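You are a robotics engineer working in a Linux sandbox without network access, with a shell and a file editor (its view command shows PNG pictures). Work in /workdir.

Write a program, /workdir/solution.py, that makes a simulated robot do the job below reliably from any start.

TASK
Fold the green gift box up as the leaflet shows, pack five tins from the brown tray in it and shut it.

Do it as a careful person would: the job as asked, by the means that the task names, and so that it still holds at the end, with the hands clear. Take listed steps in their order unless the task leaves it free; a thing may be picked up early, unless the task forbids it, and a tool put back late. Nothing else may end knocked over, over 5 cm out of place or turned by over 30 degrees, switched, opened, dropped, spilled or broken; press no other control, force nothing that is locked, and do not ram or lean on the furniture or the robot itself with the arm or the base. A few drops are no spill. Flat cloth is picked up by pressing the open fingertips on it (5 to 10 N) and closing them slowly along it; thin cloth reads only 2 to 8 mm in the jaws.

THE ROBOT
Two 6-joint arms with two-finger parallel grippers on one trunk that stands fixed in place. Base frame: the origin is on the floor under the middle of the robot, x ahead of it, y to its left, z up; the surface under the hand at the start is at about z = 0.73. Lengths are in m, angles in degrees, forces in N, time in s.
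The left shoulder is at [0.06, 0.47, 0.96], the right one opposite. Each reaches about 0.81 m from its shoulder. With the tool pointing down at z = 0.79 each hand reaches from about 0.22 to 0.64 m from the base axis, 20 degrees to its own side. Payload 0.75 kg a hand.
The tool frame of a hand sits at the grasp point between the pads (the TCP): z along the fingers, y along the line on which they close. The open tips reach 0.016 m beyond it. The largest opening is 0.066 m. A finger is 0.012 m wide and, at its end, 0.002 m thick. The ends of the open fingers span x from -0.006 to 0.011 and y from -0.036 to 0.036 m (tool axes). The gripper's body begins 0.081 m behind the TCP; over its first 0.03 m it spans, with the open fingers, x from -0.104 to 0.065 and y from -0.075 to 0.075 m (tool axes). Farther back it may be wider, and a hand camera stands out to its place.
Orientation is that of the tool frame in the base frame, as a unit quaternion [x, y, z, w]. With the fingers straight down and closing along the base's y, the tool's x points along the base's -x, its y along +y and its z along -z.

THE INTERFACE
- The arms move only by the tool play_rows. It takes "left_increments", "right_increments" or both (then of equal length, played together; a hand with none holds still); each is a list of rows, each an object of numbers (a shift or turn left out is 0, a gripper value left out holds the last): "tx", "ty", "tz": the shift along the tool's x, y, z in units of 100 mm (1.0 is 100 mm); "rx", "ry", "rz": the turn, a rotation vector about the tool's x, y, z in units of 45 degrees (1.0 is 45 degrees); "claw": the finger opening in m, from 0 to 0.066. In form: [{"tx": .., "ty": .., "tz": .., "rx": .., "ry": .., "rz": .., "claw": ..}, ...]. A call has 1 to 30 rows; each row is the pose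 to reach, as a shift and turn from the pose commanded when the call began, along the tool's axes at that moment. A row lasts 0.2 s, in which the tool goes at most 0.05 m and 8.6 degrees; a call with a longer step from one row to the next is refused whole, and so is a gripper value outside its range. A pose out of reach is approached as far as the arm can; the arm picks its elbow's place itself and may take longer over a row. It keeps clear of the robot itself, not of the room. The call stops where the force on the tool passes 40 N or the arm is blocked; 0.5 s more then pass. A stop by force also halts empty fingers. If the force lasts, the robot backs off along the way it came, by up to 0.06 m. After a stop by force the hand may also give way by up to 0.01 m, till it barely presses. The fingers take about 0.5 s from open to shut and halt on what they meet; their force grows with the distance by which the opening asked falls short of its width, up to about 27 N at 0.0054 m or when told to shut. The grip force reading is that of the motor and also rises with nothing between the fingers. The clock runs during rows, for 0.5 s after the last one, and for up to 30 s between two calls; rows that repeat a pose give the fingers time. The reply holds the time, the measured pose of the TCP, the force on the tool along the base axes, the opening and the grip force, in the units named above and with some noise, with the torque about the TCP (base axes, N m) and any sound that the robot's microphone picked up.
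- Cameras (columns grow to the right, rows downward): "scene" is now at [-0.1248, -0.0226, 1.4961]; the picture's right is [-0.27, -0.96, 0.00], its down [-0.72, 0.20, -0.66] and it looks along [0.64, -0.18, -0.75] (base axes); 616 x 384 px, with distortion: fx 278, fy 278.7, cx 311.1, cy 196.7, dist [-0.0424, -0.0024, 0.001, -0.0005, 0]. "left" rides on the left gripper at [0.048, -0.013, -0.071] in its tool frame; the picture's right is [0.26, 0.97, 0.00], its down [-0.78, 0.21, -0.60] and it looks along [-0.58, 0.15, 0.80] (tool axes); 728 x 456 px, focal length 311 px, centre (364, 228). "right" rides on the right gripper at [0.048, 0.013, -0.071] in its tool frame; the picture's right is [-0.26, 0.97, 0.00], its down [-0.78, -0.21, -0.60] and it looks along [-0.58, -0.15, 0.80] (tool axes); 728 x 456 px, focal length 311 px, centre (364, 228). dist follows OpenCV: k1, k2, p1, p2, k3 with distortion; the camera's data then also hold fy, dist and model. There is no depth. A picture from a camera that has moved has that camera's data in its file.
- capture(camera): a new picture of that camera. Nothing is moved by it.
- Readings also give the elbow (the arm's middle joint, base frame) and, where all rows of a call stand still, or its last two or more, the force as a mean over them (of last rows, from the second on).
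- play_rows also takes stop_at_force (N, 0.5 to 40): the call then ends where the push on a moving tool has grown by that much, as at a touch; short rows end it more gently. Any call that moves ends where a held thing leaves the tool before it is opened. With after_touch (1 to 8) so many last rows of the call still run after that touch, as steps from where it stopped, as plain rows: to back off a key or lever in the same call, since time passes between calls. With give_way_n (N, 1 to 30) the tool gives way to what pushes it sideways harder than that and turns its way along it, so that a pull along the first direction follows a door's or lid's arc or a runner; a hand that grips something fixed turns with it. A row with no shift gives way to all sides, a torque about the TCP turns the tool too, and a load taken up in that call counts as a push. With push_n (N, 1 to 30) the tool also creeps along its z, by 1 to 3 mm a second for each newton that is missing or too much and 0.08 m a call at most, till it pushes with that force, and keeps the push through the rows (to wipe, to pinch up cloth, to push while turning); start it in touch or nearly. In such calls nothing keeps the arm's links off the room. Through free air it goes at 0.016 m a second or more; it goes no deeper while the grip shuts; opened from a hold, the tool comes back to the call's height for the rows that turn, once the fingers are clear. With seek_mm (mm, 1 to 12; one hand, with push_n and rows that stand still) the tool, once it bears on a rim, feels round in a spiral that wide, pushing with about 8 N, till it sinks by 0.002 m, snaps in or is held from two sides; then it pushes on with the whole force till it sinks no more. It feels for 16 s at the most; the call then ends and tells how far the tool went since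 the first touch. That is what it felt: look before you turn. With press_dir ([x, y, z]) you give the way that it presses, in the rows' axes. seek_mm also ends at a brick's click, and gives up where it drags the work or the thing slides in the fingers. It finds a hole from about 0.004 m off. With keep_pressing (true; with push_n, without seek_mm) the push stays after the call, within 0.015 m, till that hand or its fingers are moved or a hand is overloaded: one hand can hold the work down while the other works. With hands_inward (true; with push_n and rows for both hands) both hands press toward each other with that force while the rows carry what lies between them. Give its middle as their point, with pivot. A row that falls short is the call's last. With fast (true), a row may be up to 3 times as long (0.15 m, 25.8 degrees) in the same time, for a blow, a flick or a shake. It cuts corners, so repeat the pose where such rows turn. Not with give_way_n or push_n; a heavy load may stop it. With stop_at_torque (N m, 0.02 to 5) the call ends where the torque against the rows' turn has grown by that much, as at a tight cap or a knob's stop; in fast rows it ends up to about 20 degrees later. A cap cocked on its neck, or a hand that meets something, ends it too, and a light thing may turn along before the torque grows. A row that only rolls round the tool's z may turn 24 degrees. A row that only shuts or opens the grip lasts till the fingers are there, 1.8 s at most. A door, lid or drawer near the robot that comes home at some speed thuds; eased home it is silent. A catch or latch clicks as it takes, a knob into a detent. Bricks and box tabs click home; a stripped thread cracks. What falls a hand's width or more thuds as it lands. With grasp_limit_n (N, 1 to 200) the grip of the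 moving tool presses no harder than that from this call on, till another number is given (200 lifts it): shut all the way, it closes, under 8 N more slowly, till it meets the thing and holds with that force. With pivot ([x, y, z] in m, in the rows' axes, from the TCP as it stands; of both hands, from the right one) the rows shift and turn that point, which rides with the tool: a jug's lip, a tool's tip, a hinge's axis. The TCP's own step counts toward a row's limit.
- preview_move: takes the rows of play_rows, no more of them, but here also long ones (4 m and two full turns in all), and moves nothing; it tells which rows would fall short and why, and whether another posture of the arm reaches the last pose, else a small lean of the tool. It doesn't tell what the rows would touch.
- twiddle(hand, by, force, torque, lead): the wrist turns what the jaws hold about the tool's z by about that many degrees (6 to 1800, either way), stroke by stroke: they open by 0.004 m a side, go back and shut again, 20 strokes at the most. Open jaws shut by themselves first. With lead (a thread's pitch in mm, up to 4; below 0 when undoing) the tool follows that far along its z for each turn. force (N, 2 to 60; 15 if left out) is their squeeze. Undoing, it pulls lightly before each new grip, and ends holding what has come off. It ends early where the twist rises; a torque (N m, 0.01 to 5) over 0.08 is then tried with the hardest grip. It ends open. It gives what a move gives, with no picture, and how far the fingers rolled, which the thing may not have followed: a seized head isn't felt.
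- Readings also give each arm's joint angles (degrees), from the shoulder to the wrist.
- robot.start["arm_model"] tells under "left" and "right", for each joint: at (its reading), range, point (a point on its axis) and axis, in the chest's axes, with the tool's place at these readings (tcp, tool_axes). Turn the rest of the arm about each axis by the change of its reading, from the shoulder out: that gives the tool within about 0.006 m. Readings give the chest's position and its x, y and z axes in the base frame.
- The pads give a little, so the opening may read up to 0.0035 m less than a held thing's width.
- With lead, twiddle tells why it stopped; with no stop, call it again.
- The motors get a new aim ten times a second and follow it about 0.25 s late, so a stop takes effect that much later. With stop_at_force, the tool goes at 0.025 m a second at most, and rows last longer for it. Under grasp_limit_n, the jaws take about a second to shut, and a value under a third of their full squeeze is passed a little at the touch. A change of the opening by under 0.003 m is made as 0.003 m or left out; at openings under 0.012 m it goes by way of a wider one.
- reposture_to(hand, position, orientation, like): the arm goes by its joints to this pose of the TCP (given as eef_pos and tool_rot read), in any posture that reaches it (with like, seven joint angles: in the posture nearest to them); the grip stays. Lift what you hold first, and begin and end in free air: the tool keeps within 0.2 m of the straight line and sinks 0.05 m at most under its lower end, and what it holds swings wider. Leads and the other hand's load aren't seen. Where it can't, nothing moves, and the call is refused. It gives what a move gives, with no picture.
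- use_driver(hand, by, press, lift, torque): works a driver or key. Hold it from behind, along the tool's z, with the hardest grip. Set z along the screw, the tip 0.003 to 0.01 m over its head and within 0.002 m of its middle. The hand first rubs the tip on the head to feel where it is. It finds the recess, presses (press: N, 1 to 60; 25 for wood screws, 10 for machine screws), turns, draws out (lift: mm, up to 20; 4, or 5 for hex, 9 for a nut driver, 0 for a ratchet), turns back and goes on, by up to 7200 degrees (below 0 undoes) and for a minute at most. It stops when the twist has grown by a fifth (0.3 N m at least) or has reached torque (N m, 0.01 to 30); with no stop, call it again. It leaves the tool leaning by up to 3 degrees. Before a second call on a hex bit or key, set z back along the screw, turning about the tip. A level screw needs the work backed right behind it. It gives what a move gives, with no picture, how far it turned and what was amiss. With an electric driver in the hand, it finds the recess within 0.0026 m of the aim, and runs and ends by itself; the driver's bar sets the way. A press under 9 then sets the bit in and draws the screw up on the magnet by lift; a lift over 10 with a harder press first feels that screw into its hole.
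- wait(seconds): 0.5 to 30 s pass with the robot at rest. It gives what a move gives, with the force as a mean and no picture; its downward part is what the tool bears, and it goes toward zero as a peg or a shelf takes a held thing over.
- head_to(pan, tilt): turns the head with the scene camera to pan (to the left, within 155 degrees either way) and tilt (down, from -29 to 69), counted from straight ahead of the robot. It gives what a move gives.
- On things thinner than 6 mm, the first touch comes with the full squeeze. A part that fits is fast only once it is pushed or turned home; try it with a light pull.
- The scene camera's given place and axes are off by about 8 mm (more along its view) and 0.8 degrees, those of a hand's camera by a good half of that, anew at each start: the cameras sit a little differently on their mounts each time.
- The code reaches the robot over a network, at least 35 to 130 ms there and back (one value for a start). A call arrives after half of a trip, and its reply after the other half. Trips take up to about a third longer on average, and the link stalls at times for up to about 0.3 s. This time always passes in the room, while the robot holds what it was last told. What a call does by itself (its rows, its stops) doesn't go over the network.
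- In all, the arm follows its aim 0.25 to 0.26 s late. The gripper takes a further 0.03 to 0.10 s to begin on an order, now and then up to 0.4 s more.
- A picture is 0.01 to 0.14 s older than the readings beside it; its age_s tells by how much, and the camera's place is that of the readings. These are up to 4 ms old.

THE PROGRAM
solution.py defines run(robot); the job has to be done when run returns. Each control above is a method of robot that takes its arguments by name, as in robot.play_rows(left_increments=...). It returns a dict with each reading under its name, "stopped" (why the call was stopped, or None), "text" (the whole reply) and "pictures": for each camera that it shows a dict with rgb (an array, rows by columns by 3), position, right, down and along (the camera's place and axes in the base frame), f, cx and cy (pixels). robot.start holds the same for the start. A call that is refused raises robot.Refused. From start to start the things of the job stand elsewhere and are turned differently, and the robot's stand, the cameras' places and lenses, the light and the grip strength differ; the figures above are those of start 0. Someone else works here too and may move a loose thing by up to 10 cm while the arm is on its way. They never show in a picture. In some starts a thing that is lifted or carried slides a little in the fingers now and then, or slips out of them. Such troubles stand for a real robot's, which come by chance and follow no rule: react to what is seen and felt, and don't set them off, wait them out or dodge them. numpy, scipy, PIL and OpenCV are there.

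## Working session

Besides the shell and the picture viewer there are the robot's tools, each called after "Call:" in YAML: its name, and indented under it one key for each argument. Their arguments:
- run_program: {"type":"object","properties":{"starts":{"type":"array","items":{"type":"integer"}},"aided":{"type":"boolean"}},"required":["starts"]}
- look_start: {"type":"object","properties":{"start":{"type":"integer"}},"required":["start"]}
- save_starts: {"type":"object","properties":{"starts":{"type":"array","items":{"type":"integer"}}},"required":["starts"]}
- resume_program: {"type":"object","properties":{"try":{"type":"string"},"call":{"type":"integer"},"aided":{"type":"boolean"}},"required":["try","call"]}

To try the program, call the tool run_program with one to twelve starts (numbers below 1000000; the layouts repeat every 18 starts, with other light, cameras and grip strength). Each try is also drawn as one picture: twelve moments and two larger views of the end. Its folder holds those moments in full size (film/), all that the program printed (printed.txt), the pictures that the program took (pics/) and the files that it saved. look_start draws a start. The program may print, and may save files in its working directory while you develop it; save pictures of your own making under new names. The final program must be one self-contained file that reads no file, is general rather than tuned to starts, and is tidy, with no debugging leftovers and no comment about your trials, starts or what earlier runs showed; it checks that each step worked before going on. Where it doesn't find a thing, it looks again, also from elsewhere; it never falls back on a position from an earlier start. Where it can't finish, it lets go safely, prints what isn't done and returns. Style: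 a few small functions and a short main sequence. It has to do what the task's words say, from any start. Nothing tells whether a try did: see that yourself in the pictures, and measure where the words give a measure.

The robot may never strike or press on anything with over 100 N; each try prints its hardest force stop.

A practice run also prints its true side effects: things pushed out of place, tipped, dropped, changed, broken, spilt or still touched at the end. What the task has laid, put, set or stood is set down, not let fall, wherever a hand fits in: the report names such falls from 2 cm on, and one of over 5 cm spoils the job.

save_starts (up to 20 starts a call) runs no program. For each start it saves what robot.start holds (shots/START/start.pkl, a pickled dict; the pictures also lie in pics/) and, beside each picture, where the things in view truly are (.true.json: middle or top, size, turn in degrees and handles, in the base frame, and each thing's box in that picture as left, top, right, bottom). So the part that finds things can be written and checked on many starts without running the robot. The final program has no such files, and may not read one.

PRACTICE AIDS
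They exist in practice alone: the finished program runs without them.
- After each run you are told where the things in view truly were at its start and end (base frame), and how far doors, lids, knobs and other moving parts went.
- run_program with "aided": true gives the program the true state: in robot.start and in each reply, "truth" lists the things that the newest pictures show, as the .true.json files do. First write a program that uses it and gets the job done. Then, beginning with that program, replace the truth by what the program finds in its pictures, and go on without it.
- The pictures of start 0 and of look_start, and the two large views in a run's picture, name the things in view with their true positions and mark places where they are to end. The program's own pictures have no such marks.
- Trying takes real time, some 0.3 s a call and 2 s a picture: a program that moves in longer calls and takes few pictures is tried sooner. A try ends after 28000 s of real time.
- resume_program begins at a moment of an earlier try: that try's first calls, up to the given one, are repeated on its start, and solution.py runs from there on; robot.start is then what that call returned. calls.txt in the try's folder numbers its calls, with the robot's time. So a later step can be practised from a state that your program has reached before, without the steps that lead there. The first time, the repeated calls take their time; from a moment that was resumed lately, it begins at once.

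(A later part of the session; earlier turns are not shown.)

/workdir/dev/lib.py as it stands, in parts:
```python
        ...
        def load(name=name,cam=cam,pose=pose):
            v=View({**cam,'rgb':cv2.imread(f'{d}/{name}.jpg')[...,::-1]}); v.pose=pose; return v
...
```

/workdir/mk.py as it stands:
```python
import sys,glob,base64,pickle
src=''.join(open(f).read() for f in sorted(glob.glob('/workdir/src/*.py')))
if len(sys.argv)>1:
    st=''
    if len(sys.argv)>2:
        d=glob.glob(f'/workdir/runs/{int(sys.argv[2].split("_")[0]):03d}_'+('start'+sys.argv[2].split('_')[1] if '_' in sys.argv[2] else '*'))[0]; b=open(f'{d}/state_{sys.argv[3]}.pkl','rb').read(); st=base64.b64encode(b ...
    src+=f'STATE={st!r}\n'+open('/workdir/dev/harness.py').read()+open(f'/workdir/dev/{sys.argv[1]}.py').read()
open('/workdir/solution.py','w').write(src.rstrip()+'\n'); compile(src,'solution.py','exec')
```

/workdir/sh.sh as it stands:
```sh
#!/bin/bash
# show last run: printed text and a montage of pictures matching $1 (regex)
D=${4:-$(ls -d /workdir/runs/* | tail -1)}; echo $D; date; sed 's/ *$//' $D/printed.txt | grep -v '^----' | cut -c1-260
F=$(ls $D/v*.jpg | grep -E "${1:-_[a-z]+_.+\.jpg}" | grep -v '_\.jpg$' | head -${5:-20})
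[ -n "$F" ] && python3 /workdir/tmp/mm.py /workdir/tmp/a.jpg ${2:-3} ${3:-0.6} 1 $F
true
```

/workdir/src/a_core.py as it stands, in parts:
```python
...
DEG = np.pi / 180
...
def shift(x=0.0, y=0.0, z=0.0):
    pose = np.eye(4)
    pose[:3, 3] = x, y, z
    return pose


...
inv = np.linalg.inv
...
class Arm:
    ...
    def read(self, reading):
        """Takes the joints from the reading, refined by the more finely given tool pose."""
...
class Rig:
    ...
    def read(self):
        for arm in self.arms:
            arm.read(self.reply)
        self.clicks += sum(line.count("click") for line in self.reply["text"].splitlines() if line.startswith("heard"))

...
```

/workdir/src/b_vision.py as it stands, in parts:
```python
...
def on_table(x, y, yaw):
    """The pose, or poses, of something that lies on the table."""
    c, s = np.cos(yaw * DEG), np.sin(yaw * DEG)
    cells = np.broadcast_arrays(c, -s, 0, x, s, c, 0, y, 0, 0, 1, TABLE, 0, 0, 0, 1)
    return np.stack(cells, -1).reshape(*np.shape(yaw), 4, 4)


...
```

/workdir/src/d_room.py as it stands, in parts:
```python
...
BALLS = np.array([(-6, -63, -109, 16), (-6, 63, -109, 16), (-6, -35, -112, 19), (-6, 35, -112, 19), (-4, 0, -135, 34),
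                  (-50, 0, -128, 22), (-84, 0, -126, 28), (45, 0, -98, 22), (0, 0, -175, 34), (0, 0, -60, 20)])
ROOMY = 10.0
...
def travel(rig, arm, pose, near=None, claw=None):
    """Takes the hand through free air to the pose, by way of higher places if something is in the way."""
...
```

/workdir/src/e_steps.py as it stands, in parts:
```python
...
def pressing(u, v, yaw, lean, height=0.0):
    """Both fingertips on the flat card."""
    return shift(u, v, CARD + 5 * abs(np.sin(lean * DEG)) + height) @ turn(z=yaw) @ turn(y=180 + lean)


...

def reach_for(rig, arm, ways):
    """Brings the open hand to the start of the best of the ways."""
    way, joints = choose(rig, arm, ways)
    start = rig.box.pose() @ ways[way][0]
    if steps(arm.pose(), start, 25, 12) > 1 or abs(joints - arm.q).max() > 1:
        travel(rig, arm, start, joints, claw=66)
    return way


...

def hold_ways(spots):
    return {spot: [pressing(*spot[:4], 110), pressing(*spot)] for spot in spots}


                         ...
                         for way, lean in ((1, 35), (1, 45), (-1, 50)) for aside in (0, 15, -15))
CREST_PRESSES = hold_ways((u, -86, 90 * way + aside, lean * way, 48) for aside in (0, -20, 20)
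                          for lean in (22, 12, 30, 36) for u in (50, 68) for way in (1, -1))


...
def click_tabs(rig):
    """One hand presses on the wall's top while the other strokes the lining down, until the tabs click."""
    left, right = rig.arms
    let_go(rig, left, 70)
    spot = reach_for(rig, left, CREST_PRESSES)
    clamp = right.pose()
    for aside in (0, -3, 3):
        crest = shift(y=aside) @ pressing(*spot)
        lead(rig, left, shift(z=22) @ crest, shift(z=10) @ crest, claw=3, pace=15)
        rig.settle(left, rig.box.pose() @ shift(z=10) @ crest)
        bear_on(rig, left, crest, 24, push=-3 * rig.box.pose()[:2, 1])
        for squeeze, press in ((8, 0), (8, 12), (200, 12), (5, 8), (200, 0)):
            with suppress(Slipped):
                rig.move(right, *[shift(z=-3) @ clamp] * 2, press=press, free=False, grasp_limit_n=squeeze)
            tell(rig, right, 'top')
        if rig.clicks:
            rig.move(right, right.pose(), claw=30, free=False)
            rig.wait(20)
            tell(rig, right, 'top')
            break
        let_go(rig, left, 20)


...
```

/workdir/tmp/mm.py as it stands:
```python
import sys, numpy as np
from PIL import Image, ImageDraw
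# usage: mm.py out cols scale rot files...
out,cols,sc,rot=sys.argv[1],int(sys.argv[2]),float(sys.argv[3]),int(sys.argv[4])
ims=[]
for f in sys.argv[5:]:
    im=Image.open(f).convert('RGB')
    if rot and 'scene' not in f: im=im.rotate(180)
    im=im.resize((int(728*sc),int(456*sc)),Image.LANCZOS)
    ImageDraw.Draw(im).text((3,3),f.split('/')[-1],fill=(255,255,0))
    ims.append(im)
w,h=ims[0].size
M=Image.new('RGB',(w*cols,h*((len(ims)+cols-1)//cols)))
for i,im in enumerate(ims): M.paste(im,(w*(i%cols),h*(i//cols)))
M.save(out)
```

View /workdir/runs/043_start15/film.png

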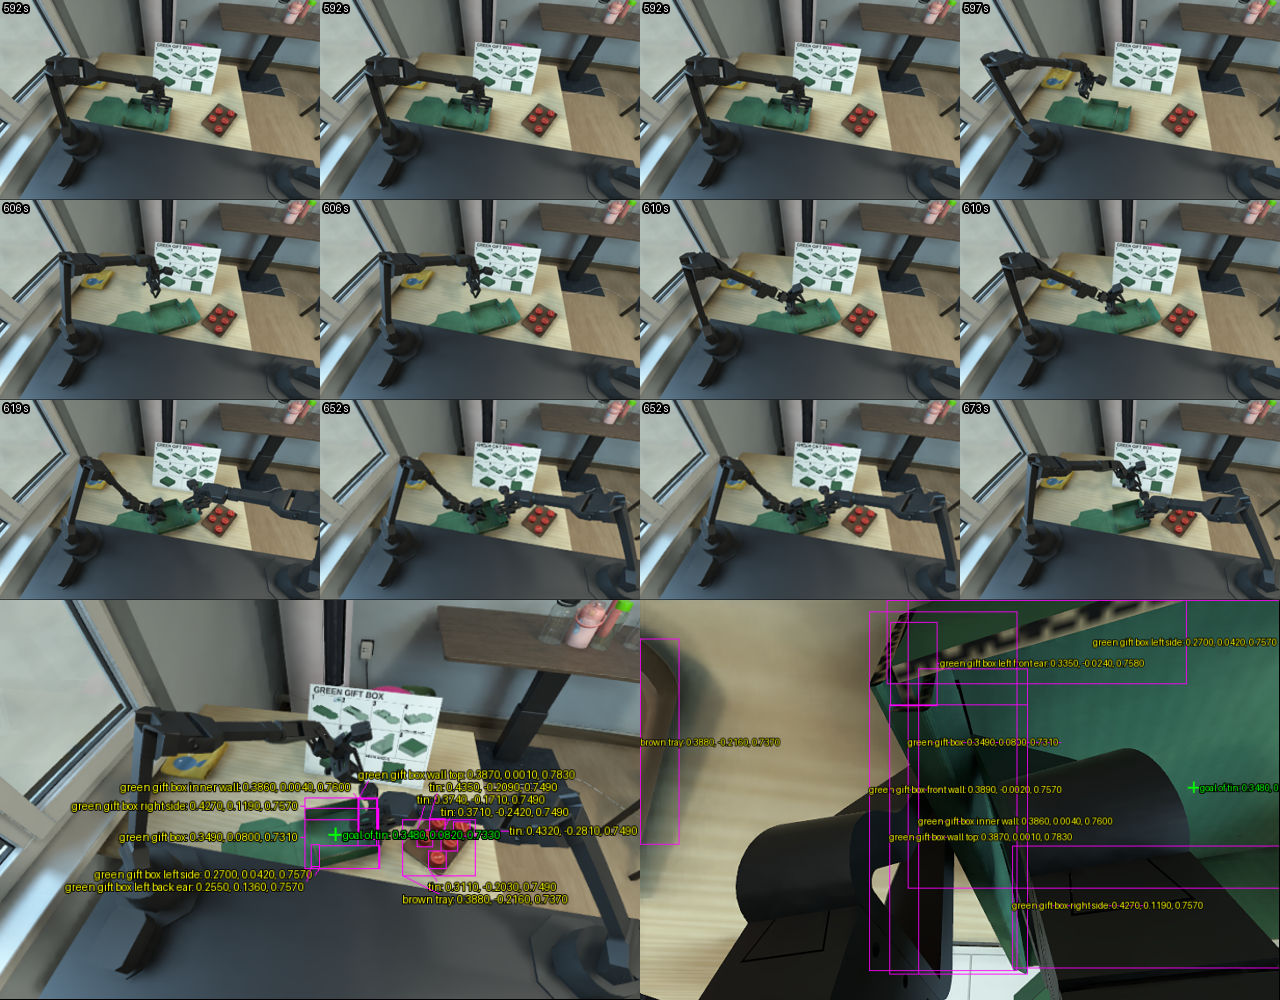

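```bash
cd /workdir && python3 -c "
import pickle,numpy as np
np.set_printoptions(suppress=True,precision=1,linewidth=200)
exec(open('dev/lib.py').read())
B=on_table(337.8,88.7,29.4)
for t in pickle.load(open('runs/043_start15/trace.pkl','rb'))[-8:]:
    print(t['n'],t['arm'],(inv(B)@t['pose'])[:3,3],t['q']/DEG,t['goal']/DEG,t['F'],t['w'],t['stopped'])
"
```

```text
392 right [-27.5 -87.5  23.7] [ 60.6  47.7  72.9 -10.8  48.9  37.2] [60.9 47.7 73.3 -9.9 49.8 37.1] [0.3, 5.7, 9.0] 14.4 None
393 right [-30.9 -87.7  19.1] [ 60.7  48.1  72.9 -10.4  49.3  37.1] [60.9 47.7 73.3 -9.9 49.8 37.1] [-0.7, 0.9, 7.1] 14.200000000000001 None
394 right [-32.  -90.1  16.2] [ 60.6  48.2  73.3 -10.7  49.1  36.4] [60.7 47.8 73.7 -9.9 49.3 36.9] [6.7, 13.7, 6.8] 8.3 None
395 left [-0.3 12.8 72.4] [-42.7  23.7 127.8  61.9 -28.5 -30.7] [-42.6  23.3 127.5  62.4 -28.6 -31. ] [5.1, -5.4, -6.5] 20.2 None
396 left [  6.3  -8.  212.1] [-43.1   5.7 128.8  60.6 -27.9 -29.5] [-42.7   5.7 127.8  61.9 -28.5 -30.7] [7.4, -6.4, -3.6] 65.9 None
397 left [ 74.  -91.6 288.5] [ -39.6   16.1   87.4  142.1  -38.  -108.1] [ -40.1   15.7   87.2  141.6  -37.3 -108. ] [-9.5, 6.2, -1.3] 65.9 None
398 left [  74.7 -102.2  161.9] [ -39.8   30.2   86.   139.8  -36.7 -110.6] [ -40.1   33.7   87.2  141.6  -37.3 -108. ] [-10.5, 9.1, 31.8] 66.0 None
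399 left [  70.3 -103.7  159. ] [ -40.2   30.6   85.9  139.4  -36.7 -111. ] [ -40.2   30.6   85.9  139.4  -36.7 -111. ] [0.7, 0.2, -0.1] 42.5 stopped in row 2 (left hand): the force on the tool passed its limit at 46 N (the readings are from after the stop) (hand on the other arm); the commanded pose is now the measured one
```

```bash
cd /workdir && cat tmp/t5.py tmp/t3.py dev/plan.py; cat runs/042*/printed.txt | cut -c1-200 | head -40
```

```text
exec(open('/workdir/dev/plan.py').read())
for s,rig in rigs([15]):
    B=rig.box; L,R=rig.arms; B.put(on_table(382,78,34))
    for yaw in (90,-90):
      for lean in (25,-25):
        g=Grip(B,'lining',lean,yaw,0); P=B.pose()@g.curl(90,180,0,0)[0]; q=R.solve(P)
        if q is None: continue
        R.q=q; R.width=9; print('right',lean,yaw,(inv(B.pose())@P)[:3,[0,2]].T.round(1).tolist())
        for w,l in product((1,-1),(15,30)):
            print('  ',w,l,[ (u,round(leeway(rig,L,B.pose()@np.array([pressing(u,-84.5,90*w,l*w,70),pressing(u,-84.5,90*w,l*w,48)]),False)[0].max())) for u in (-120,-90,50,70,90,110,130)])
exec(open('/workdir/dev/plan.py').read())
for s,rig in rigs():
    t=time.time(); print(s,end=' '); B=rig.box; L,R=rig.arms
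    def panel(n,to): stage(rig,n[0]+n.split()[-1][0],[(L,bend_ways(B,n)),(L,pinch_ways(B,n))]); B.state.update(dict.fromkeys(CREASES.get(n,[n]),to))
    for n in sorted(SIDES,key=lambda n:-room_for(rig,L,bend_ways(B,n))): panel(n,82)
    for n in EARS: stage(rig,'e',[(R,FRONT_HOLDS),(L,ear_ways(B,n))]); B.state[n]=80
    panel('lining',18)
    stage(rig,'curl',[(L,INSIDE_HOLDS),(R,curl_ways(B))]); B.state.update(front=90,rim=90,lining=90)
    print(round(time.time()-t))
exec(open('/workdir/dev/lib.py').read())
import time,sys
class Fake: pass
def rigs(which=range(18)):
    R=pickle.load(open('/workdir/tmp/rooms.pkl','rb'))
    for s in which:
        f=Fake(); f.start=start(s); rig=Rig(f); rig.room=object.__new__(Room); rig.room.__dict__.update(R[s][0]); rig.box=Box([0,0,0]); rig.box.state.update(R[s][1])
        if s==8: rig.room.leaflet=on_table(565,130,8)@turn(y=27)
        if s==11: rig.room.leaflet=on_table(635,240,0)@turn(y=27)
        yield s,rig
def room_now(rig,tasks): return min(leeway(rig,a,rig.box.pose()@np.array(list(w.values())))[0].max() for a,w in tasks)
def stage(rig,tag,tasks):
    r0=room_now(rig,tasks); p=best_place(rig,tasks)
    if p is not None: rig.box.put(on_table(*p))
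    print(f'| {tag} {r0:.0f}'+(f'>{room_now(rig,tasks):.0f} {p.round().astype(int)}' if p is not None else ''),end=' ')
SLIDE [320.4 249.3   2.6] -> [340.   87.5  30. ]
 choose left 2  room 24.0 [-0. 52. 63.]
 343 see [319.9 250.6   2.6] err [-5.1 -2.4  0.6] mis [0.1 0.1] 
  344 in     [[-9.8, 31.0], [7.1, 34.0]] w 17.2 g 0.1 F [ 2 -1  3] 
 350 see [338.6  88.2  29.5] err [-2.4 -1.8  0.5] mis [0.1 0.1] 
 choose left 8 (0, 10, -105, -50) room 13.0 [ 70. -26. -46.]
 354 see [339.1  87.6  29.5] err [-1.9 -2.4  0.5] mis [0.1 0.1] 
  356 bear8  [-11, 15, 7, -1, 2, 1] w 20.2 g 0.0 F [-3  2 21] 
  357 bear13 [-9, 14, 8, 1, 1, 1] w 20.2 g 0.1 F [ 0  2 22] 
  358 bear18 [-9, 14, 7, 1, 2, 1] w 20.2 g 0.1 F [-1  0 26] 
 choose right 5  room 11.0 [-7. 53. 32.]
 361 see [338.5  88.6  29.5] err [-2.5 -1.4  0.5] mis [0.1 0.2] 
  365 in     [[-27.4, 22.8], [-3.8, 28.2]] w 24.2 g 0.0 F [-1 -1 -7] 
  367 f[0. 0. 0.] [-38, -150, 42, -3, -2, -6] w 1.9 g 30.7 F [  1   0 -10] 
  368 f[0. 0. 3.] [-38, -148, 45, -3, 0, -3] w 1.9 g 30.3 F [  2   3 -10] 
             
  369 f[1. 1. 4.] [-38, -137, 64, -3, 1, -2] w 1.9 g 31.5 F [ -3  -3 -11] 
             
  370 f[1. 1. 5.] [-37, -119, 78, -2, 3, -1] w 1.9 g 31.5 F [-13 -15  -5] 
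             
  371 f[2. 1. 6.] [-35, -109, 82, 0, -2, -4] w 1.9 g 31.1 F [-11 -16 -10] 
             
  376 f[0. 0. 0.] [-35, -143, 72, 0, -1, -1] w 65.8 g 0.0 F [-7 -5  4] 
             
  377 f[-0.  0.  1.] [-33, -116, 81, 2, -2, 0] w 65.8 g 0.1 F [ 0 -1 -6] 
             
  378 f[-1. -0.  1.] [-34, -90, 82, 1, -2, 0] w 61.7 g 0.0 F [-5 -8  4] 
             
  379 f[-1. -0.  1.] [-34, -69, 72, 1, -1, -1] w 65.8 g 0.1 F [ -7 -10   2] 
             
  380 f[-1. -0.  2.] [-35, -55, 60, -1, 2, 0] w 50.8 g 0.0 F [ -6 -11   4] 
             
  381 f[-1. -1.  2.] [-35, -51, 54, 0, 5, 6] w 45.7 g 0.0 F [ -7 -12   9] 
  382 f[-0. -1. -1.] [-35, -51, 54, 0, 5, 6] w 45.8 g 0.8 F [-4 -4 11] 
  383 f[ 0. -1. -4.] [-35, -51, 52, 0, 5, 4] w 46.2 g 1.0 F [-4 -4 11] 
             
  384 f[ 0. -1. -6.] [-35, -60, 41, 0, 1, 3] w 37.7 g 1.2 F [-3 -3 10] 
             
  385 f[ 1. -1. -8.] [-35, -63, 37, 0, 1, 8] w 32.9 g 13.5 F [-4 -1 19] 
  386 f[  2.   1. -10.] [-35, -64, 35, 0, 0, 5] w 31.1 g 13.1 F [-4 -3 17] 
```

```bash
cd /workdir && ls runs/042*/ runs/042*/film | head -60; python3 - <<'E'
import json,glob
for f in sorted(glob.glob('/workdir/shots/15/pics/*.true.json'))[:1]:
    for t in json.load(open(f))['things']: print(t)
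E
```

```text
runs/042_start15/:
calls.txt
film
film.png
pics
pics.pkl
printed.txt
solution.py
state_crest.pkl
trace.pkl
v0342_left_s.jpg
v0343_scene_s.jpg
v0349_left_s.jpg
v0350_scene_s.jpg
v0353_left_s.jpg
v0354_scene_s.jpg
v0360_right_s.jpg
v0361_scene_s.jpg
v0391_right_top.jpg
v0401_left_top.jpg
v0405_left_top.jpg
v0407_right_top.jpg
v0409_right_top.jpg
v0411_right_top.jpg
v0413_right_top.jpg
v0415_right_top.jpg
v0417_left_top.jpg
v0419_right_top.jpg

runs/042_start15/film:
00_592s.png
01_592s.png
02_592s.png
03_597s.png
04_606s.png
05_610s.png
06_610s.png
07_620s.png
08_653s.png
09_688s.png
10_688s.png
11_688s.png
{'name': 'green gift box', 'centre': [0.392, 0.157, 0.731], 'size': [0.173, 0.183, 0.003], 'yaw': -4.0, 'tilt': 0, 'foot_top_z': [0.73, 0.733], 'box': [325, 24, 528, 219]}
{'name': 'tin', 'centre': [0.371, -0.242, 0.749], 'size': [0.042, 0.042, 0.025], 'yaw': 58.0, 'tilt': 0, 'foot_top_z': [0.736, 0.761], 'box': [0, 0, 57, 16]}
{'name': 'green gift box inside', 'top': [0.392, 0.159, 0.733], 'size': [0.146, 0.146], 'yaw': -4.0}
{'name': 'tin', 'centre': [0.374, -0.171, 0.749], 'size': [0.042, 0.042, 0.025], 'yaw': 83.0, 'tilt': 0, 'foot_top_z': [0.736, 0.761], 'box': [75, 0, 140, 48]}
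{'name': 'tin', 'centre': [0.435, -0.209, 0.749], 'size': [0.042, 0.042, 0.025], 'yaw': 33.0, 'tilt': 0, 'foot_top_z': [0.736, 0.761], 'box': [42, 51, 105, 99]}
{'name': 'tin', 'centre': [0.311, -0.203, 0.749], 'size': [0.042, 0.042, 0.025], 'yaw': 108.0, 'tilt': 0, 'foot_top_z': [0.736, 0.761]}
{'name': 'tin', 'centre': [0.432, -0.281, 0.749], 'size': [0.042, 0.042, 0.025], 'yaw': 8.0, 'tilt': 0, 'foot_top_z': [0.736, 0.761], 'box': [0, 24, 28, 72]}
{'name': 'brown tray', 'centre': [0.388, -0.216, 0.737], 'size': [0.135, 0.21, 0.014], 'yaw': 58.0, 'tilt': 0, 'foot_top_z': [0.73, 0.744], 'box': [0, 0, 187, 138]}
{'name': 'green gift box front wall', 'centre': [0.383, 0.041, 0.731], 'moves': 'turns', 'axis': [-1.0, 0.07, 0.0], 'pivot': [0.385, 0.066, 0.731], 'now': -0.0, 'shut_open': [90.0, 0.0], 'box': [285, 0, 378, 174]}
{'name': 'green gift box wall top', 'centre': [0.381, 0.012, 0.731], 'moves': 'turns', 'axis': [-1.0, 0.07, 0.0], 'pivot': [0.382, 0.016, 0.731], 'now': -0.0, 'shut_open': [90.0, 0.0], 'box': [282, 2, 329, 158]}
{'name': 'green gift box left front ear', 'centre': [0.272, 0.048, 0.731], 'handles': [[0.281, 0.025, 0.731]], 'moves': 'turns', 'axis': [-1.0, 0.07, 0.0], 'pivot': [0.273, 0.077, 0.731], 'now': -0.0, 'shut_open': [90.0, 0.0], 'box': [338, 0, 391, 23]}
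{'name': 'green gift box inner wall', 'centre': [0.379, -0.015, 0.731], 'handles': [[0.378, -0.032, 0.731]], 'moves': 'turns', 'axis': [-1.0, 0.07, 0.0], 'pivot': [0.381, 0.009, 0.731], 'now': 0.0, 'shut_open': [90.0, 0.0], 'box': [243, 0, 323, 156]}
{'name': 'green gift box left side', 'centre': [0.28, 0.165, 0.731], 'moves': 'turns', 'axis': [0.07, 1.0, 0.0], 'pivot': [0.305, 0.163, 0.731], 'now': 0.0, 'shut_open': [90.0, 0.0], 'box': [381, 0, 557, 97]}
{'name': 'green gift box right front ear', 'centre': [0.495, 0.032, 0.731], 'handles': [[0.489, 0.01, 0.731]], 'moves': 'turns', 'axis': [-1.0, 0.07, 0.0], 'pivot': [0.497, 0.061, 0.731], 'now': -0.0, 'shut_open': [90.0, 0.0], 'box': [274, 160, 326, 205]}
{'name': 'green gift box right side', 'centre': [0.503, 0.149, 0.731], 'moves': 'turns', 'axis': [-0.07, -1.0, 0.0], 'pivot': [0.478, 0.151, 0.731], 'now': 0.0, 'shut_open': [90.0, 0.0], 'box': [315, 175, 446, 244]}
{'name': 'green gift box back wall', 'centre': [0.4, 0.274, 0.731], 'moves': 'turns', 'axis': [1.0, -0.07, 0.0], 'pivot': [0.398, 0.249, 0.731], 'now': -0.0, 'shut_open': [90.0, 0.0], 'box': [448, 99, 563, 221]}
```

```bash
cd /workdir && python3 - <<'E'
import re
p='src/e_steps.py'; s=open(p).read()
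s=s.replace('''CREST_PRESSES = hold_ways((u, -86, 90 * way + aside, lean * way, 48) for aside in (0, -20, 20)
                          for lean in (22, 12, 30, 36) for u in (50, 68) for way in (1, -1))
''','''CREST_PRESSES = hold_ways(((u, -85, 90 * way + aside, lean * way, 48) for aside in (0, -20, 20)
                           for lean in (22, 12, 30, 36) for u in (50, 68) for way in (1, -1)), (0, 25, 32))
''')
s=s.replace('''def hold_ways(spots):
    return {spot: [pressing(*spot[:4], 110), pressing(*spot)] for spot in spots}
''','''def hold_ways(spots, start=(0, 0, 110)):
    return {spot: [shift(*start) @ pressing(*spot), pressing(*spot)] for spot in spots}
''')
s=s.replace('''def reach_for(rig, arm, ways):
    """Brings the open hand to the start of the best of the ways."""''','''def reach_for(rig, arm, ways, claw=66):
    """Brings the hand to the start of the best of the ways."""''')
s=s.replace("travel(rig, arm, start, joints, claw=66)\n    return way","travel(rig, arm, start, joints, claw)\n    return way")
s=s.replace("spot = reach_for(rig, left, CREST_PRESSES)","spot = reach_for(rig, left, CREST_PRESSES, claw=3)")
open(p,'w').write(s)
p='src/d_room.py'; s=open(p).read()
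s=s.replace("(0, 0, -175, 34), (0, 0, -60, 20)])","(0, 0, -175, 34), (0, 0, -60, 20),\n                  (0, 0, -24, 11)])")
open(p,'w').write(s)
E
python3 mk.py x10 28 lining
```

```text
resume 028_start15 340
```

Call:
resume_program:
  try: "028_start15"
  call: 340
  aided: true

```text
start 15: the program ran to its end; ended at 751 s after 127 calls; force stops 1, the hardest at 44 N; side effects: tea box lid is still touched; picture: runs/044_start15/film.png
truly, at the start (base frame, m): green gift box middle [0.392, 0.157, 0.731], turned -4.0 degrees; tin middle [0.371, -0.242, 0.749], turned 58.0 degrees; green gift box inside top [0.392, 0.159, 0.733], turned -4.0 degrees; tin middle [0.374, -0.171, 0.749], turned 83.0 degrees; tin middle [0.435, -0.209, 0.749], turned 33.0 degrees; tin middle [0.311, -0.203, 0.749], turned 108.0 degrees; tin middle [0.432, -0.281, 0.749], turned 8.0 degrees; brown tray middle [0.388, -0.216, 0.737], turned 58.0 degrees; green gift box front wall middle [0.383, 0.041, 0.731], turned to -0.0 degrees (shut 90.0, open 0.0); green gift box wall top middle [0.381, 0.012, 0.731], turned to -0.0 degrees (shut 90.0, open 0.0); green gift box left front ear middle [0.272, 0.048, 0.731], turned to -0.0 degrees (shut 90.0, open 0.0); green gift box inner wall middle [0.379, -0.015, 0.731], turned to 0.0 degrees (shut 90.0, open 0.0); green gift box left side middle [0.28, 0.165, 0.731], turned to 0.0 degrees (shut 90.0, open 0.0); green gift box right front ear middle [0.495, 0.032, 0.731], turned to -0.0 degrees (shut 90.0, open 0.0); green gift box right side middle [0.503, 0.149, 0.731], turned to 0.0 degrees (shut 90.0, open 0.0); green gift box back wall middle [0.4, 0.274, 0.731], turned to -0.0 degrees (shut 90.0,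 open 0.0)
truly, at the end (base frame, m): green gift box middle [0.343, 0.091, 0.732], turned 31.0 degrees; tin middle [0.371, -0.242, 0.749], turned 58.0 degrees; green gift box inside top [0.342, 0.093, 0.733], turned 31.0 degrees; tin middle [0.374, -0.171, 0.749], turned 83.0 degrees; tin middle [0.435, -0.209, 0.749], turned 33.0 degrees; tin middle [0.311, -0.203, 0.749], turned 108.0 degrees; tin middle [0.432, -0.281, 0.749], turned 8.0 degrees; green gift box right lid wing middle [0.311, 0.342, 0.732], turned to 0.1 degrees (shut 90.0, open 0.0); green gift box lid middle [0.226, 0.287, 0.731], turned to 0.0 degrees (shut 90.0, open 0.0); green gift box right back ear middle [0.347, 0.2, 0.757], turned to 83.2 degrees (shut 90.0, open 0.0); green gift box back wall middle [0.283, 0.192, 0.732], turned to -0.0 degrees (shut 90.0, open 0.0); green gift box lid flap middle [0.171, 0.379, 0.732], turned to 0.0 degrees (shut 90.0, open 0.0); green gift box left lid wing middle [0.137, 0.238, 0.732], turned to 0.6 degrees (shut 90.0, open 0.0); green gift box left back ear middle [0.245, 0.139, 0.757], turned to 83.3 degrees (shut 90.0, open 0.0); green gift box right side middle [0.418, 0.136, 0.757], turned to 89.0 degrees (shut 90.0, open 0.0); green gift box left side middle [0.268, 0.047, 0.757], turned to 89.0 degrees (shut 90.0, open 0.0)
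truly, parts that move: green gift box front wall turns from 90 (shut) to 0 (open) degrees: -0 at the start, -0 to 91.6 on the way, 89.4 at the end; green gift box wall top turns from 90 (shut) to 0 (open) degrees: -0 at the start, -0 to 85.5 on the way, 85.5 at the end; green gift box left front ear turns from 90 (shut) to 0 (open) degrees: -0 at the start, -0 to 97.3 on the way, 89.6 at the end; green gift box inner wall turns from 90 (shut) to 0 (open) degrees: 0 at the start, 0 to 122.9 on the way, 93.7 at the end; green gift box left side turns from 90 (shut) to 0 (open) degrees: 0 at the start, 0 to 89 on the way, 89 at the end; green gift box right front ear turns from 90 (shut) to 0 (open) degrees: -0 at the start, -0 to 90.2 on the way, 89.6 at the end; green gift box right side turns from 90 (shut) to 0 (open) degrees: 0 at the start, 0 to 89 on the way, 89 at the end; green gift box back wall turns from 90 (shut) to 0 (open) degrees: -0 at the start, -0.2 to 0.3 on the way, -0 at the end
                                                                                                                                                                                                                                                                                                                                                                                                                                                                                                                                                                                                                                                                                                                                                                                                                                                                                                                                                                                                                                                                                                                                                                                                                                                                                                                                                                                                                                          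                                                                                                                                                                                                                                                                                                                                                                                                                                                                                                                                                                                                                                                                                                                                                                                                                                                                                                                                                                                                                                                                                                                                                        .
```

```bash
cd /workdir && ./sh.sh 'top|over|rolled' 4 0.45
```

```text
/workdir/runs/044_start15
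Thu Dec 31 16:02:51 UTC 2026
SLIDE [320.4 249.3   2.6] -> [340.   87.5  30. ]
 choose left 2  room 24.0 [-0. 52. 63.]
 343 see [320.  250.6   2.7] err [-5.  -2.4  0.7] mis [0.1 0.1]
  344 in     [[-9.4, 31.0], [7.5, 34.0]] w 17.2 g 0.1 F [ 2 -1  3]
 350 see [338.   87.2  29.7] err [-3.  -1.8  0.7] mis [0.1 0.1]
 choose left 8 (0, 10, -105, -50) room 13.0 [ 70. -26. -46.]
 354 see [338.5  86.9  29.7] err [-2.5 -2.1  0.7] mis [0.1 0.1]
  356 bear8  [-10, 15, 7, -1, 2, 1] w 20.2 g 0.1 F [-3  3 20]
  357 bear13 [-10, 14, 7, 0, 2, 1] w 20.2 g 0.1 F [-2  3 23]
  358 bear17 [-9, 14, 7, 1, 2, 0] w 20.2 g 0.0 F [-3  4 29]
 choose right 3  room 12.0 [-7. 53. 32.]
 361 see [338.1  87.7  29.7] err [-2.9 -1.3  0.7] mis [0.1 0.2]
  365 in     [[-27.0, 22.9], [-3.4, 28.2]] w 24.2 g 0.0 F [-5 -6  1]
 choose left 31 (68, -85, -110, -36, 48) room 17.0 [ 132.  -32. -101.]
  401 bear8  [65, -85, 57, -2, 0, 3] w 2.2 g 0.0 F [-2  2  6]
  402 bear22 [65, -85, 57, -2, -1, 3] w 2.5 g 1.0 F [-3  5 19]
  404 top    [-33, -85, 16, 0, 0, 3] w 8.6 g 9.5 F [ -9 -15   6] ns=88 nfe=90 fs=88 ffe=90
  406 top    [-33, -85, 16, 0, 0, 3] w 8.6 g 9.9 F [-5 -9 11] lining=117 ns=88 nfe=90 fs=88 ffe=90
  408 top    [-33, -85, 16, 0, 0, 2] w 8.2 g 30.9 F [-4 -7 12] rim=65 lining=115 ns=88 nfe=90 fs=88 ffe=90
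  410 top    [-33, -84, 15, 0, 0, 1] w 9.0 g 6.0 F [0 1 8] rim=74 lining=106 ns=88 nfe=90 fs=88 ffe=90
  412 top    [-33, -85, 15, 0, 0, 1] w 8.2 g 31.0 F [-4 -6  4] rim=75 lining=106 ns=89 nfe=90 fs=89 ffe=90
  418 bear8  [66, -89, 57, -1, -2, 3] w 2.2 g 0.1 F [-5  3  7]
  419 bear21 [65, -90, 55, -2, -2, 1] w 2.0 g 0.0 F [-3  4 17]
  420 bear24 [65, -90, 55, -2, -2, 1] w 2.2 g 0.0 F [-2  2 21]
  422 top    [-33, -79, 15, 0, 5, 1] w 8.8 g 10.1 F [ -7 -10   0] rim=74 lining=107 ns=88 nfe=90 fs=88 ffe=90
  424 top    [-33, -80, 15, 0, 5, 1] w 8.8 g 10.2 F [ 5 12  6] rim=74 lining=107 ns=88 nfe=90 fs=88 ffe=90
  426 top    [-33, -80, 15, 0, 5, 1] w 8.3 g 30.5 F [ 7 13  7] rim=74 lining=107 ns=88 nfe=90 fs=88 ffe=90
  428 top    [-33, -80, 15, 0, 5, 1] w 8.9 g 7.2 F [ 5 10  6] rim=74 lining=107 ns=88 nfe=90 fs=88 ffe=90
  430 top    [-33, -80, 15, 0, 5, 1] w 8.3 g 31.2 F [-1 -2  0] rim=74 lining=107 ns=88 nfe=90 fs=88 ffe=90
  436 bear8  [66, -80, 56, -1, 2, 2] w 2.2 g 0.1 F [-4  5  9]
  437 bear20 [66, -80, 56, -1, 1, 2] w 2.3 g 0.1 F [-6  6 20]
  438 bear24 [66, -80, 56, -1, 1, 2] w 2.3 g 0.1 F [-2  4 24]
  440 top    [-32, -81, 15, 1, 3, 1] w 8.8 g 9.6 F [-3 -6  1] rim=74 lining=106 ns=88 nfe=90 fs=88 ffe=90
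  442 top    [-32, -81, 15, 1, 3, 1] w 8.9 g 10.2 F [2 1 4] rim=78 lining=102 ns=89 nfe=90 fs=89 ffe=90
  444 top    [-32, -82, 15, 1, 3, 1] w 8.3 g 30.8 F [2 4 6] rim=79 lining=102 ns=89 nfe=90 fs=89 ffe=90
   !! 445 heard: click, click
  446 top    [-32, -82, 14, 1, 2, 1] w 9.0 g 6.9 F [0 0 3] rim=80 lining=100 ns=89 nfe=90 fs=89 ffe=90
  448 top    [-32, -82, 14, 1, 2, 1] w 8.3 g 31.1 F [-1 -2  0] rim=80 lining=100 ns=89 nfe=90 fs=89 ffe=90
  451 top    [-32, -70, 15, 1, 1, 0] w 30.4 g 0.1 F [-1  0  0] rim=85 lining=94 ns=89 nfe=90 fs=89 ffe=90
 456 see [337.8  91.8  31.3] err [-3.2 -2.2  0.3] mis [13.8  0.1] rim=90/86 lining=90/94
      CHEAT [337.   91.7  31.1]
MARK front call 458 t 737.8
 choose left 13  room 24.0 [ 4. 59. 18.]
 462 see [336.9  91.5  31.5] err [-4.1 -2.5  0.5] mis [0.1 0.1]
EXC run:1344 > experiment:1397 > raise_panel:1131 > pinch_up:1078 > bear_on:983 > lead:930 > move:287 > _traced:1330 > play:255 > check:270 <run_path>.Failed: the left arm: stopped in row 2 (left hand): the force on the tool passed its limit at 44 N (the readi
                                                                                                                                                                                                                                                                    
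```

View /workdir/tmp/a.jpg

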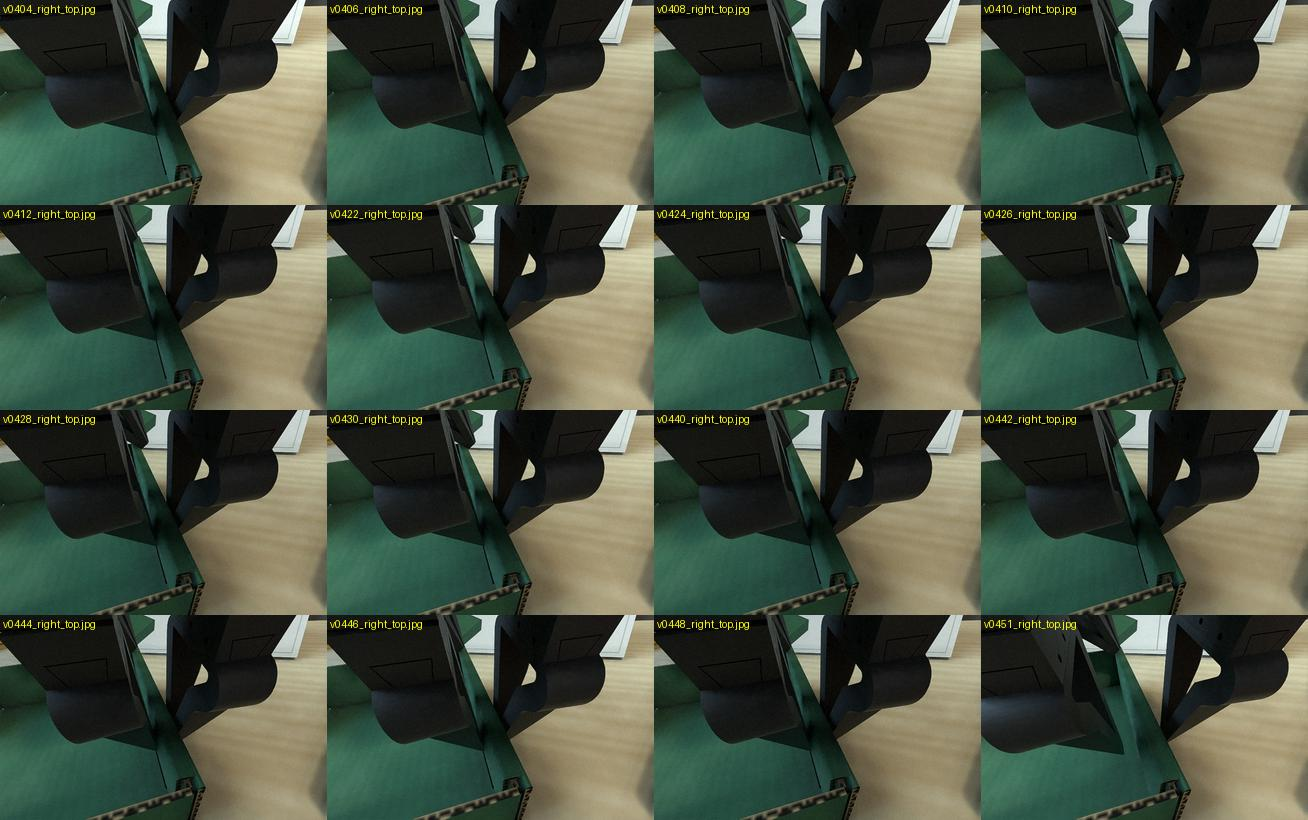

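```bash
cd /workdir && cat > tmp/tr.py <<'E'
import sys
exec(open('/workdir/dev/lib.py').read())
d=glob.glob(f'/workdir/runs/{sys.argv[1]}*')[0]
for t in pickle.load(open(d+'/trace.pkl','rb')):
    if int(sys.argv[2])<=t['n']<=int(sys.argv[3]): print(t['n'],t['arm'],t['pose'][:3,3],t['q']/DEG,'dq',(t['q']-t['goal'])/DEG,'aim',(t['aimq']-t['goal'])/DEG,t['F'],round(t['w'],1),t['stopped'] or '')
E
python3 tmp/tr.py 044 456 470; python3 tmp/mm.py tmp/b.jpg 2 1 1 runs/044*/v0455* runs/044*/v0456* runs/044*/v0461* runs/044*/v0462*
```

```text
460 left [266.1 328.1 846.8] [-38.7   2.2 129.4   7.8  59.1  19.9] dq [-0.3  1.3 -0.1  2.   0.  -2. ] aim [-0.4  1.  -0.3  2.3  0.  -2.4] [-0.8, 1.3, 1.1] 65.5 
463 left [296.4 332.7 732.2] [-33.   25.8 125.4   7.3  42.   24.7] dq [ 0.1  1.3  0.7  1.8  1.2 -1.6] aim [-0.2  2.2 -0.1  1.8  0.  -2. ] [-7.3, 3.8, 23.7] 65.5 
464 left [297.5 331.5 732.3] [-33.   25.7 125.4   7.2  41.7  24.4] dq [ 0.1  1.2  0.7  1.6  0.8 -1.9] aim [-0.3  0.5 -0.3  1.4 -0.2 -1.7] [-4.8, 4.2, 8.9] 65.5 
465 left [298.2 331.  732.4] [-33.   25.7 125.4   7.1  41.6  24.7] dq [ 0.1  1.2  0.6  1.6  0.7 -1.6] aim [-0.4  0.5 -0.3  1.4 -0.4 -1.7] [-6.8, 5.5, 7.1] 65.8 
466 left [299.2 330.2 732.5] [-33.   25.6 125.3   7.1  41.4  25.1] dq [ 0.1  1.2  0.6  1.5  0.6 -1.2] aim [-0.4  0.5 -0.3  1.4 -0.4 -1.3] [-8.1, 6.4, 10.7] 65.8 
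467 left [299.2 330.1 732.5] [-33.   25.6 125.3   7.1  41.4  25.1] dq [0. 0. 0. 0. 0. 0.] aim [ 0. -0. -0.  0.  0.  0.] [-2.1, 1.0, 5.9] 65.8 stopped in row 2 (left hand): the force on the tool passed its limit at 44 N (the readings are from after the stop); the commanded pose is now the measured one
```

View /workdir/tmp/b.jpg

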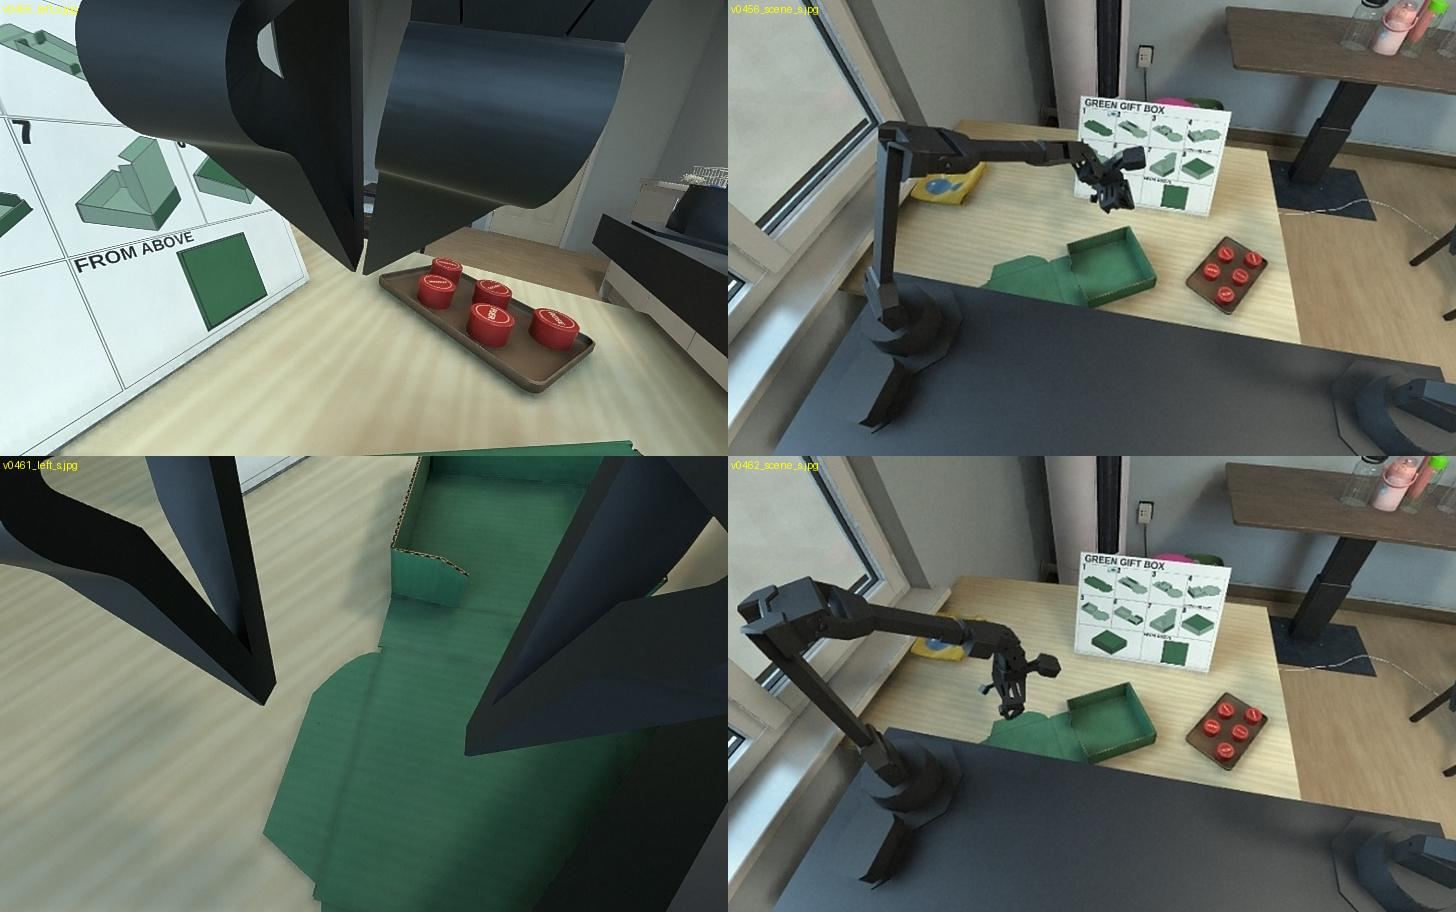

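```bash
cd /workdir; python3 tmp/tr.py 044 395 460 | grep left | cut -c1-220; grep -n -v play_rows runs/044*/calls.txt | grep -v capture | tail
```

```text
395 left [342.5  87.8 833.6] [-42.6  21.  126.9  60.1 -29.9 -29.8] dq [ 0.2 -2.2 -0.3 -2.1 -1.9  1.6] aim [-0.  -1.2  0.5 -0.   0.2 -0.1] [5.7, -5.4, -7.2] 20.2 
396 left [431.7  65.1 845.8] [-38.2  29.9  96.3 129.6 -32.8 -94.2] dq [ 0.7 -3.1  0.7 -4.2 -0.5  3.6] aim [ 0.2  0.3 -0.5  0.  -0.3 -0.1] [-9.5, 7.5, 1.7] 2.3 
397 left [442.7  42.9 816.2] [-39.7  36.9  89.6 131.3 -32.2 -97.6] dq [ 0.4 -2.2  0.5 -3.2 -0.3  1.9] aim [-0.2  1.   0.4 -0.3  0.2 -0.6] [-4.0, 3.5, 3.6] 2.3 
398 left [444.5  40.  814. ] [-39.9  37.6  88.7 131.7 -32.2 -98.1] dq [ 0.2 -1.5 -0.4 -2.8 -0.3  1.3] aim [-0.3  1.6 -0.6  0.   0.3 -0.9] [-8.1, 6.8, 2.1] 2.3 
399 left [442.3  41.6 809.6] [-39.9  37.8  89.1 131.6 -32.2 -97.8] dq [ 0.2 -1.2 -0.1 -2.9 -0.3  1.6] aim [-0.3  1.9  0.4  0.8  0.3 -1.2] [2.3, -1.6, 3.7] 2.3 
400 left [441.3  42.9 805.5] [-39.9  38.2  89.1 131.9 -32.2 -98.1] dq [ 0.2 -0.9 -0.  -2.6 -0.3  1.3] aim [-0.3  2.2  0.5  0.8  0.3 -1.2] [-2.0, 2.1, 2.3] 2.3 
401 left [438.1  46.3 786.8] [-39.9  40.   89.3 131.4 -31.7 -96.6] dq [ 0.2 -0.2  0.2 -1.6 -0.6  1.1] aim [-0.3  2.8  0.9  1.4  0.1 -1.2] [-2.3, 2.5, 6.5] 2.2 
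402 left [438.2  45.9 786.7] [-40.   40.   89.3 131.6 -31.5 -96.8] dq [ 0.1 -0.2  0.1 -1.4 -0.4  0.9] aim [-0.8  4.5  2.   2.3  0.  -1.2] [-3.3, 5.1, 18.8] 2.5 
413 left [440.3  42.  817.6] [-39.8  36.9  88.8 133.3 -33.6 -99.8] dq [ 0.1 -0.9 -0.3 -1.5 -0.2  0.4] aim [-0.1  0.3 -0.5  1.4 -0.1 -1.5] [-0.7, -0.2, -7.1] 2.3 
414 left [440.6  40.  800.1] [-40.2  39.1  88.3 132.7 -32.2 -98.6] dq [-0.  -0.3  0.  -2.4 -0.1  1.6] aim [-0.3  2.4  0.5  0.9  0.3 -1.2] [-1.6, 1.9, 4.1] 2.3 
415 left [441.5  41.7 798.8] [-40.2  39.1  88.3 133.6 -32.  -99.7] dq [-0.  -0.3  0.  -1.4  0.1  0.5] aim [-0.2  2.4  0.4  1.9  0.3 -1.9] [0.2, 0.1, 1.3] 2.3 
416 left [440.9  42.  798.2] [-40.2  39.1  88.4 133.5 -32.  -99. ] dq [-0.  -0.3  0.1 -1.5  0.1  1.2] aim [-0.2  2.4  0.4  2.2 -0.1 -2. ] [-0.1, -1.0, 2.1] 2.3 
417 left [441.8  40.8 799.9] [ -40.2   39.2   87.9  134.   -32.4 -100. ] dq [-0.  -0.3 -0.4 -1.  -0.3  0.2] aim [-0.1  2.4 -0.5  2.2 -0.1 -2. ] [-8.1, 5.4, 2.3] 2.3 
418 left [440.4  42.6 787.1] [-40.2  40.5  88.2 132.8 -31.5 -98.1] dq [-0.  -0.2 -0.1 -0.8 -0.3  0.4] aim [-0.1  2.9  0.7  2.5  0.1 -1.7] [-4.6, 3.2, 7.0] 2.2 
419 left [439.9  41.9 784.7] [-40.4  40.8  88.2 132.7 -31.3 -97.8] dq [-0.2  0.1 -0.1 -0.9 -0.   0.6] aim [-0.6  4.3  1.5  3.3  0.1 -1.7] [-3.1, 3.6, 16.8] 2.0 
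420 left [440.   41.9 784.6] [-40.4  40.8  88.1 133.  -31.2 -98.1] dq [-0.2  0.1 -0.2 -0.6  0.   0.4] aim [-0.6  4.8  1.7  3.5 -0.  -1.7] [-2.1, 1.5, 20.8] 2.2 
431 left [444.   40.6 813.3] [ -40.    37.9   87.4  135.4  -33.6 -101. ] dq [ 0.4 -0.6 -0.5 -0.4 -0.6  0.2] aim [-0.3  0.3 -0.4  2.5 -0.1 -2. ] [0.3, -0.9, -7.5] 2.2 
432 left [440.2  48.5 802.1] [-39.6  38.   89.9 132.8 -32.1 -97.6] dq [ 0.3 -0.7 -0.1 -1.2 -0.4  1.1] aim [-0.1  2.4  0.5  1.9  0.4 -1.7] [1.4, -1.5, 3.4] 2.3 
433 left [439.3  49.6 798.7] [-39.7  38.2  90.  133.3 -31.9 -98.1] dq [ 0.2 -0.4  0.  -0.7 -0.2  0.7] aim [-0.4  2.4  0.6  2.7  0.5 -2.2] [-1.2, 1.4, 4.3] 2.3 
434 left [439.6  49.7 797.9] [-39.7  38.3  90.  133.4 -31.8 -98.1] dq [ 0.2 -0.3 -0.  -0.6 -0.1  0.6] aim [-0.4  2.5  0.5  2.8  0.5 -2.4] [0.5, 0.4, 3.6] 2.3 
435 left [439.4  49.8 797.7] [-39.7  38.3  90.  133.4 -31.8 -98.1] dq [ 0.2 -0.3  0.  -0.6 -0.1  0.6] aim [-0.4  2.5  0.5  2.8  0.5 -2.4] [-0.7, 0.4, 3.0] 2.3 
436 left [436.   50.7 786.4] [-39.9  39.3  90.6 131.9 -31.  -96.2] dq [ 0.  -0.5  0.6 -0.6 -0.1  0.8] aim [-0.4  3.   1.   2.9  0.3 -2.1] [-4.4, 5.1, 9.4] 2.2 
437 left [436.1  50.5 786.3] [-39.9  39.3  90.6 131.7 -31.  -96. ] dq [ 0.1 -0.5  0.6 -0.8 -0.1  1. ] aim [-0.9  4.1  1.8  3.5  0.3 -2.1] [-5.9, 6.2, 19.5] 2.3 
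438 left [436.1  50.4 786.3] [-39.9  39.4  90.5 132.  -31.  -96.3] dq [ 0.  -0.5  0.5 -0.5 -0.1  0.6] aim [-0.9  4.9  2.3  3.9  0.2 -2.1] [-2.2, 3.5, 24.5] 2.3 
452 left [438.   51.8 863. ] [ -39.6   30.8   89.2  141.   -37.6 -107.4] dq [ 0.4 -1.   0.4 -0.7  0.   0.6] aim [-0.4  0.5 -0.5  2.9  0.1 -2.4] [0.0, 0.4, -6.5] 2.3 
460 left [266.1 328.1 846.8] [-38.7   2.2 129.4   7.8  59.1  19.9] dq [-0.3  1.3 -0.1  2.   0.  -2. ] aim [-0.4  1.  -0.3  2.3  0.  -2.4] [-0.8, 1.3, 1.1] 65.5 
112:112 190.0 s wait
194:194 311.1 s wait
218:218 362.8 s wait
236:236 402.3 s wait
270:270 471.5 s wait
286:286 509.6 s wait
351:351 609.0 s reposture_to
373:373 637.6 s wait
450:450 729.3 s wait
459:459 743.1 s reposture_to
```

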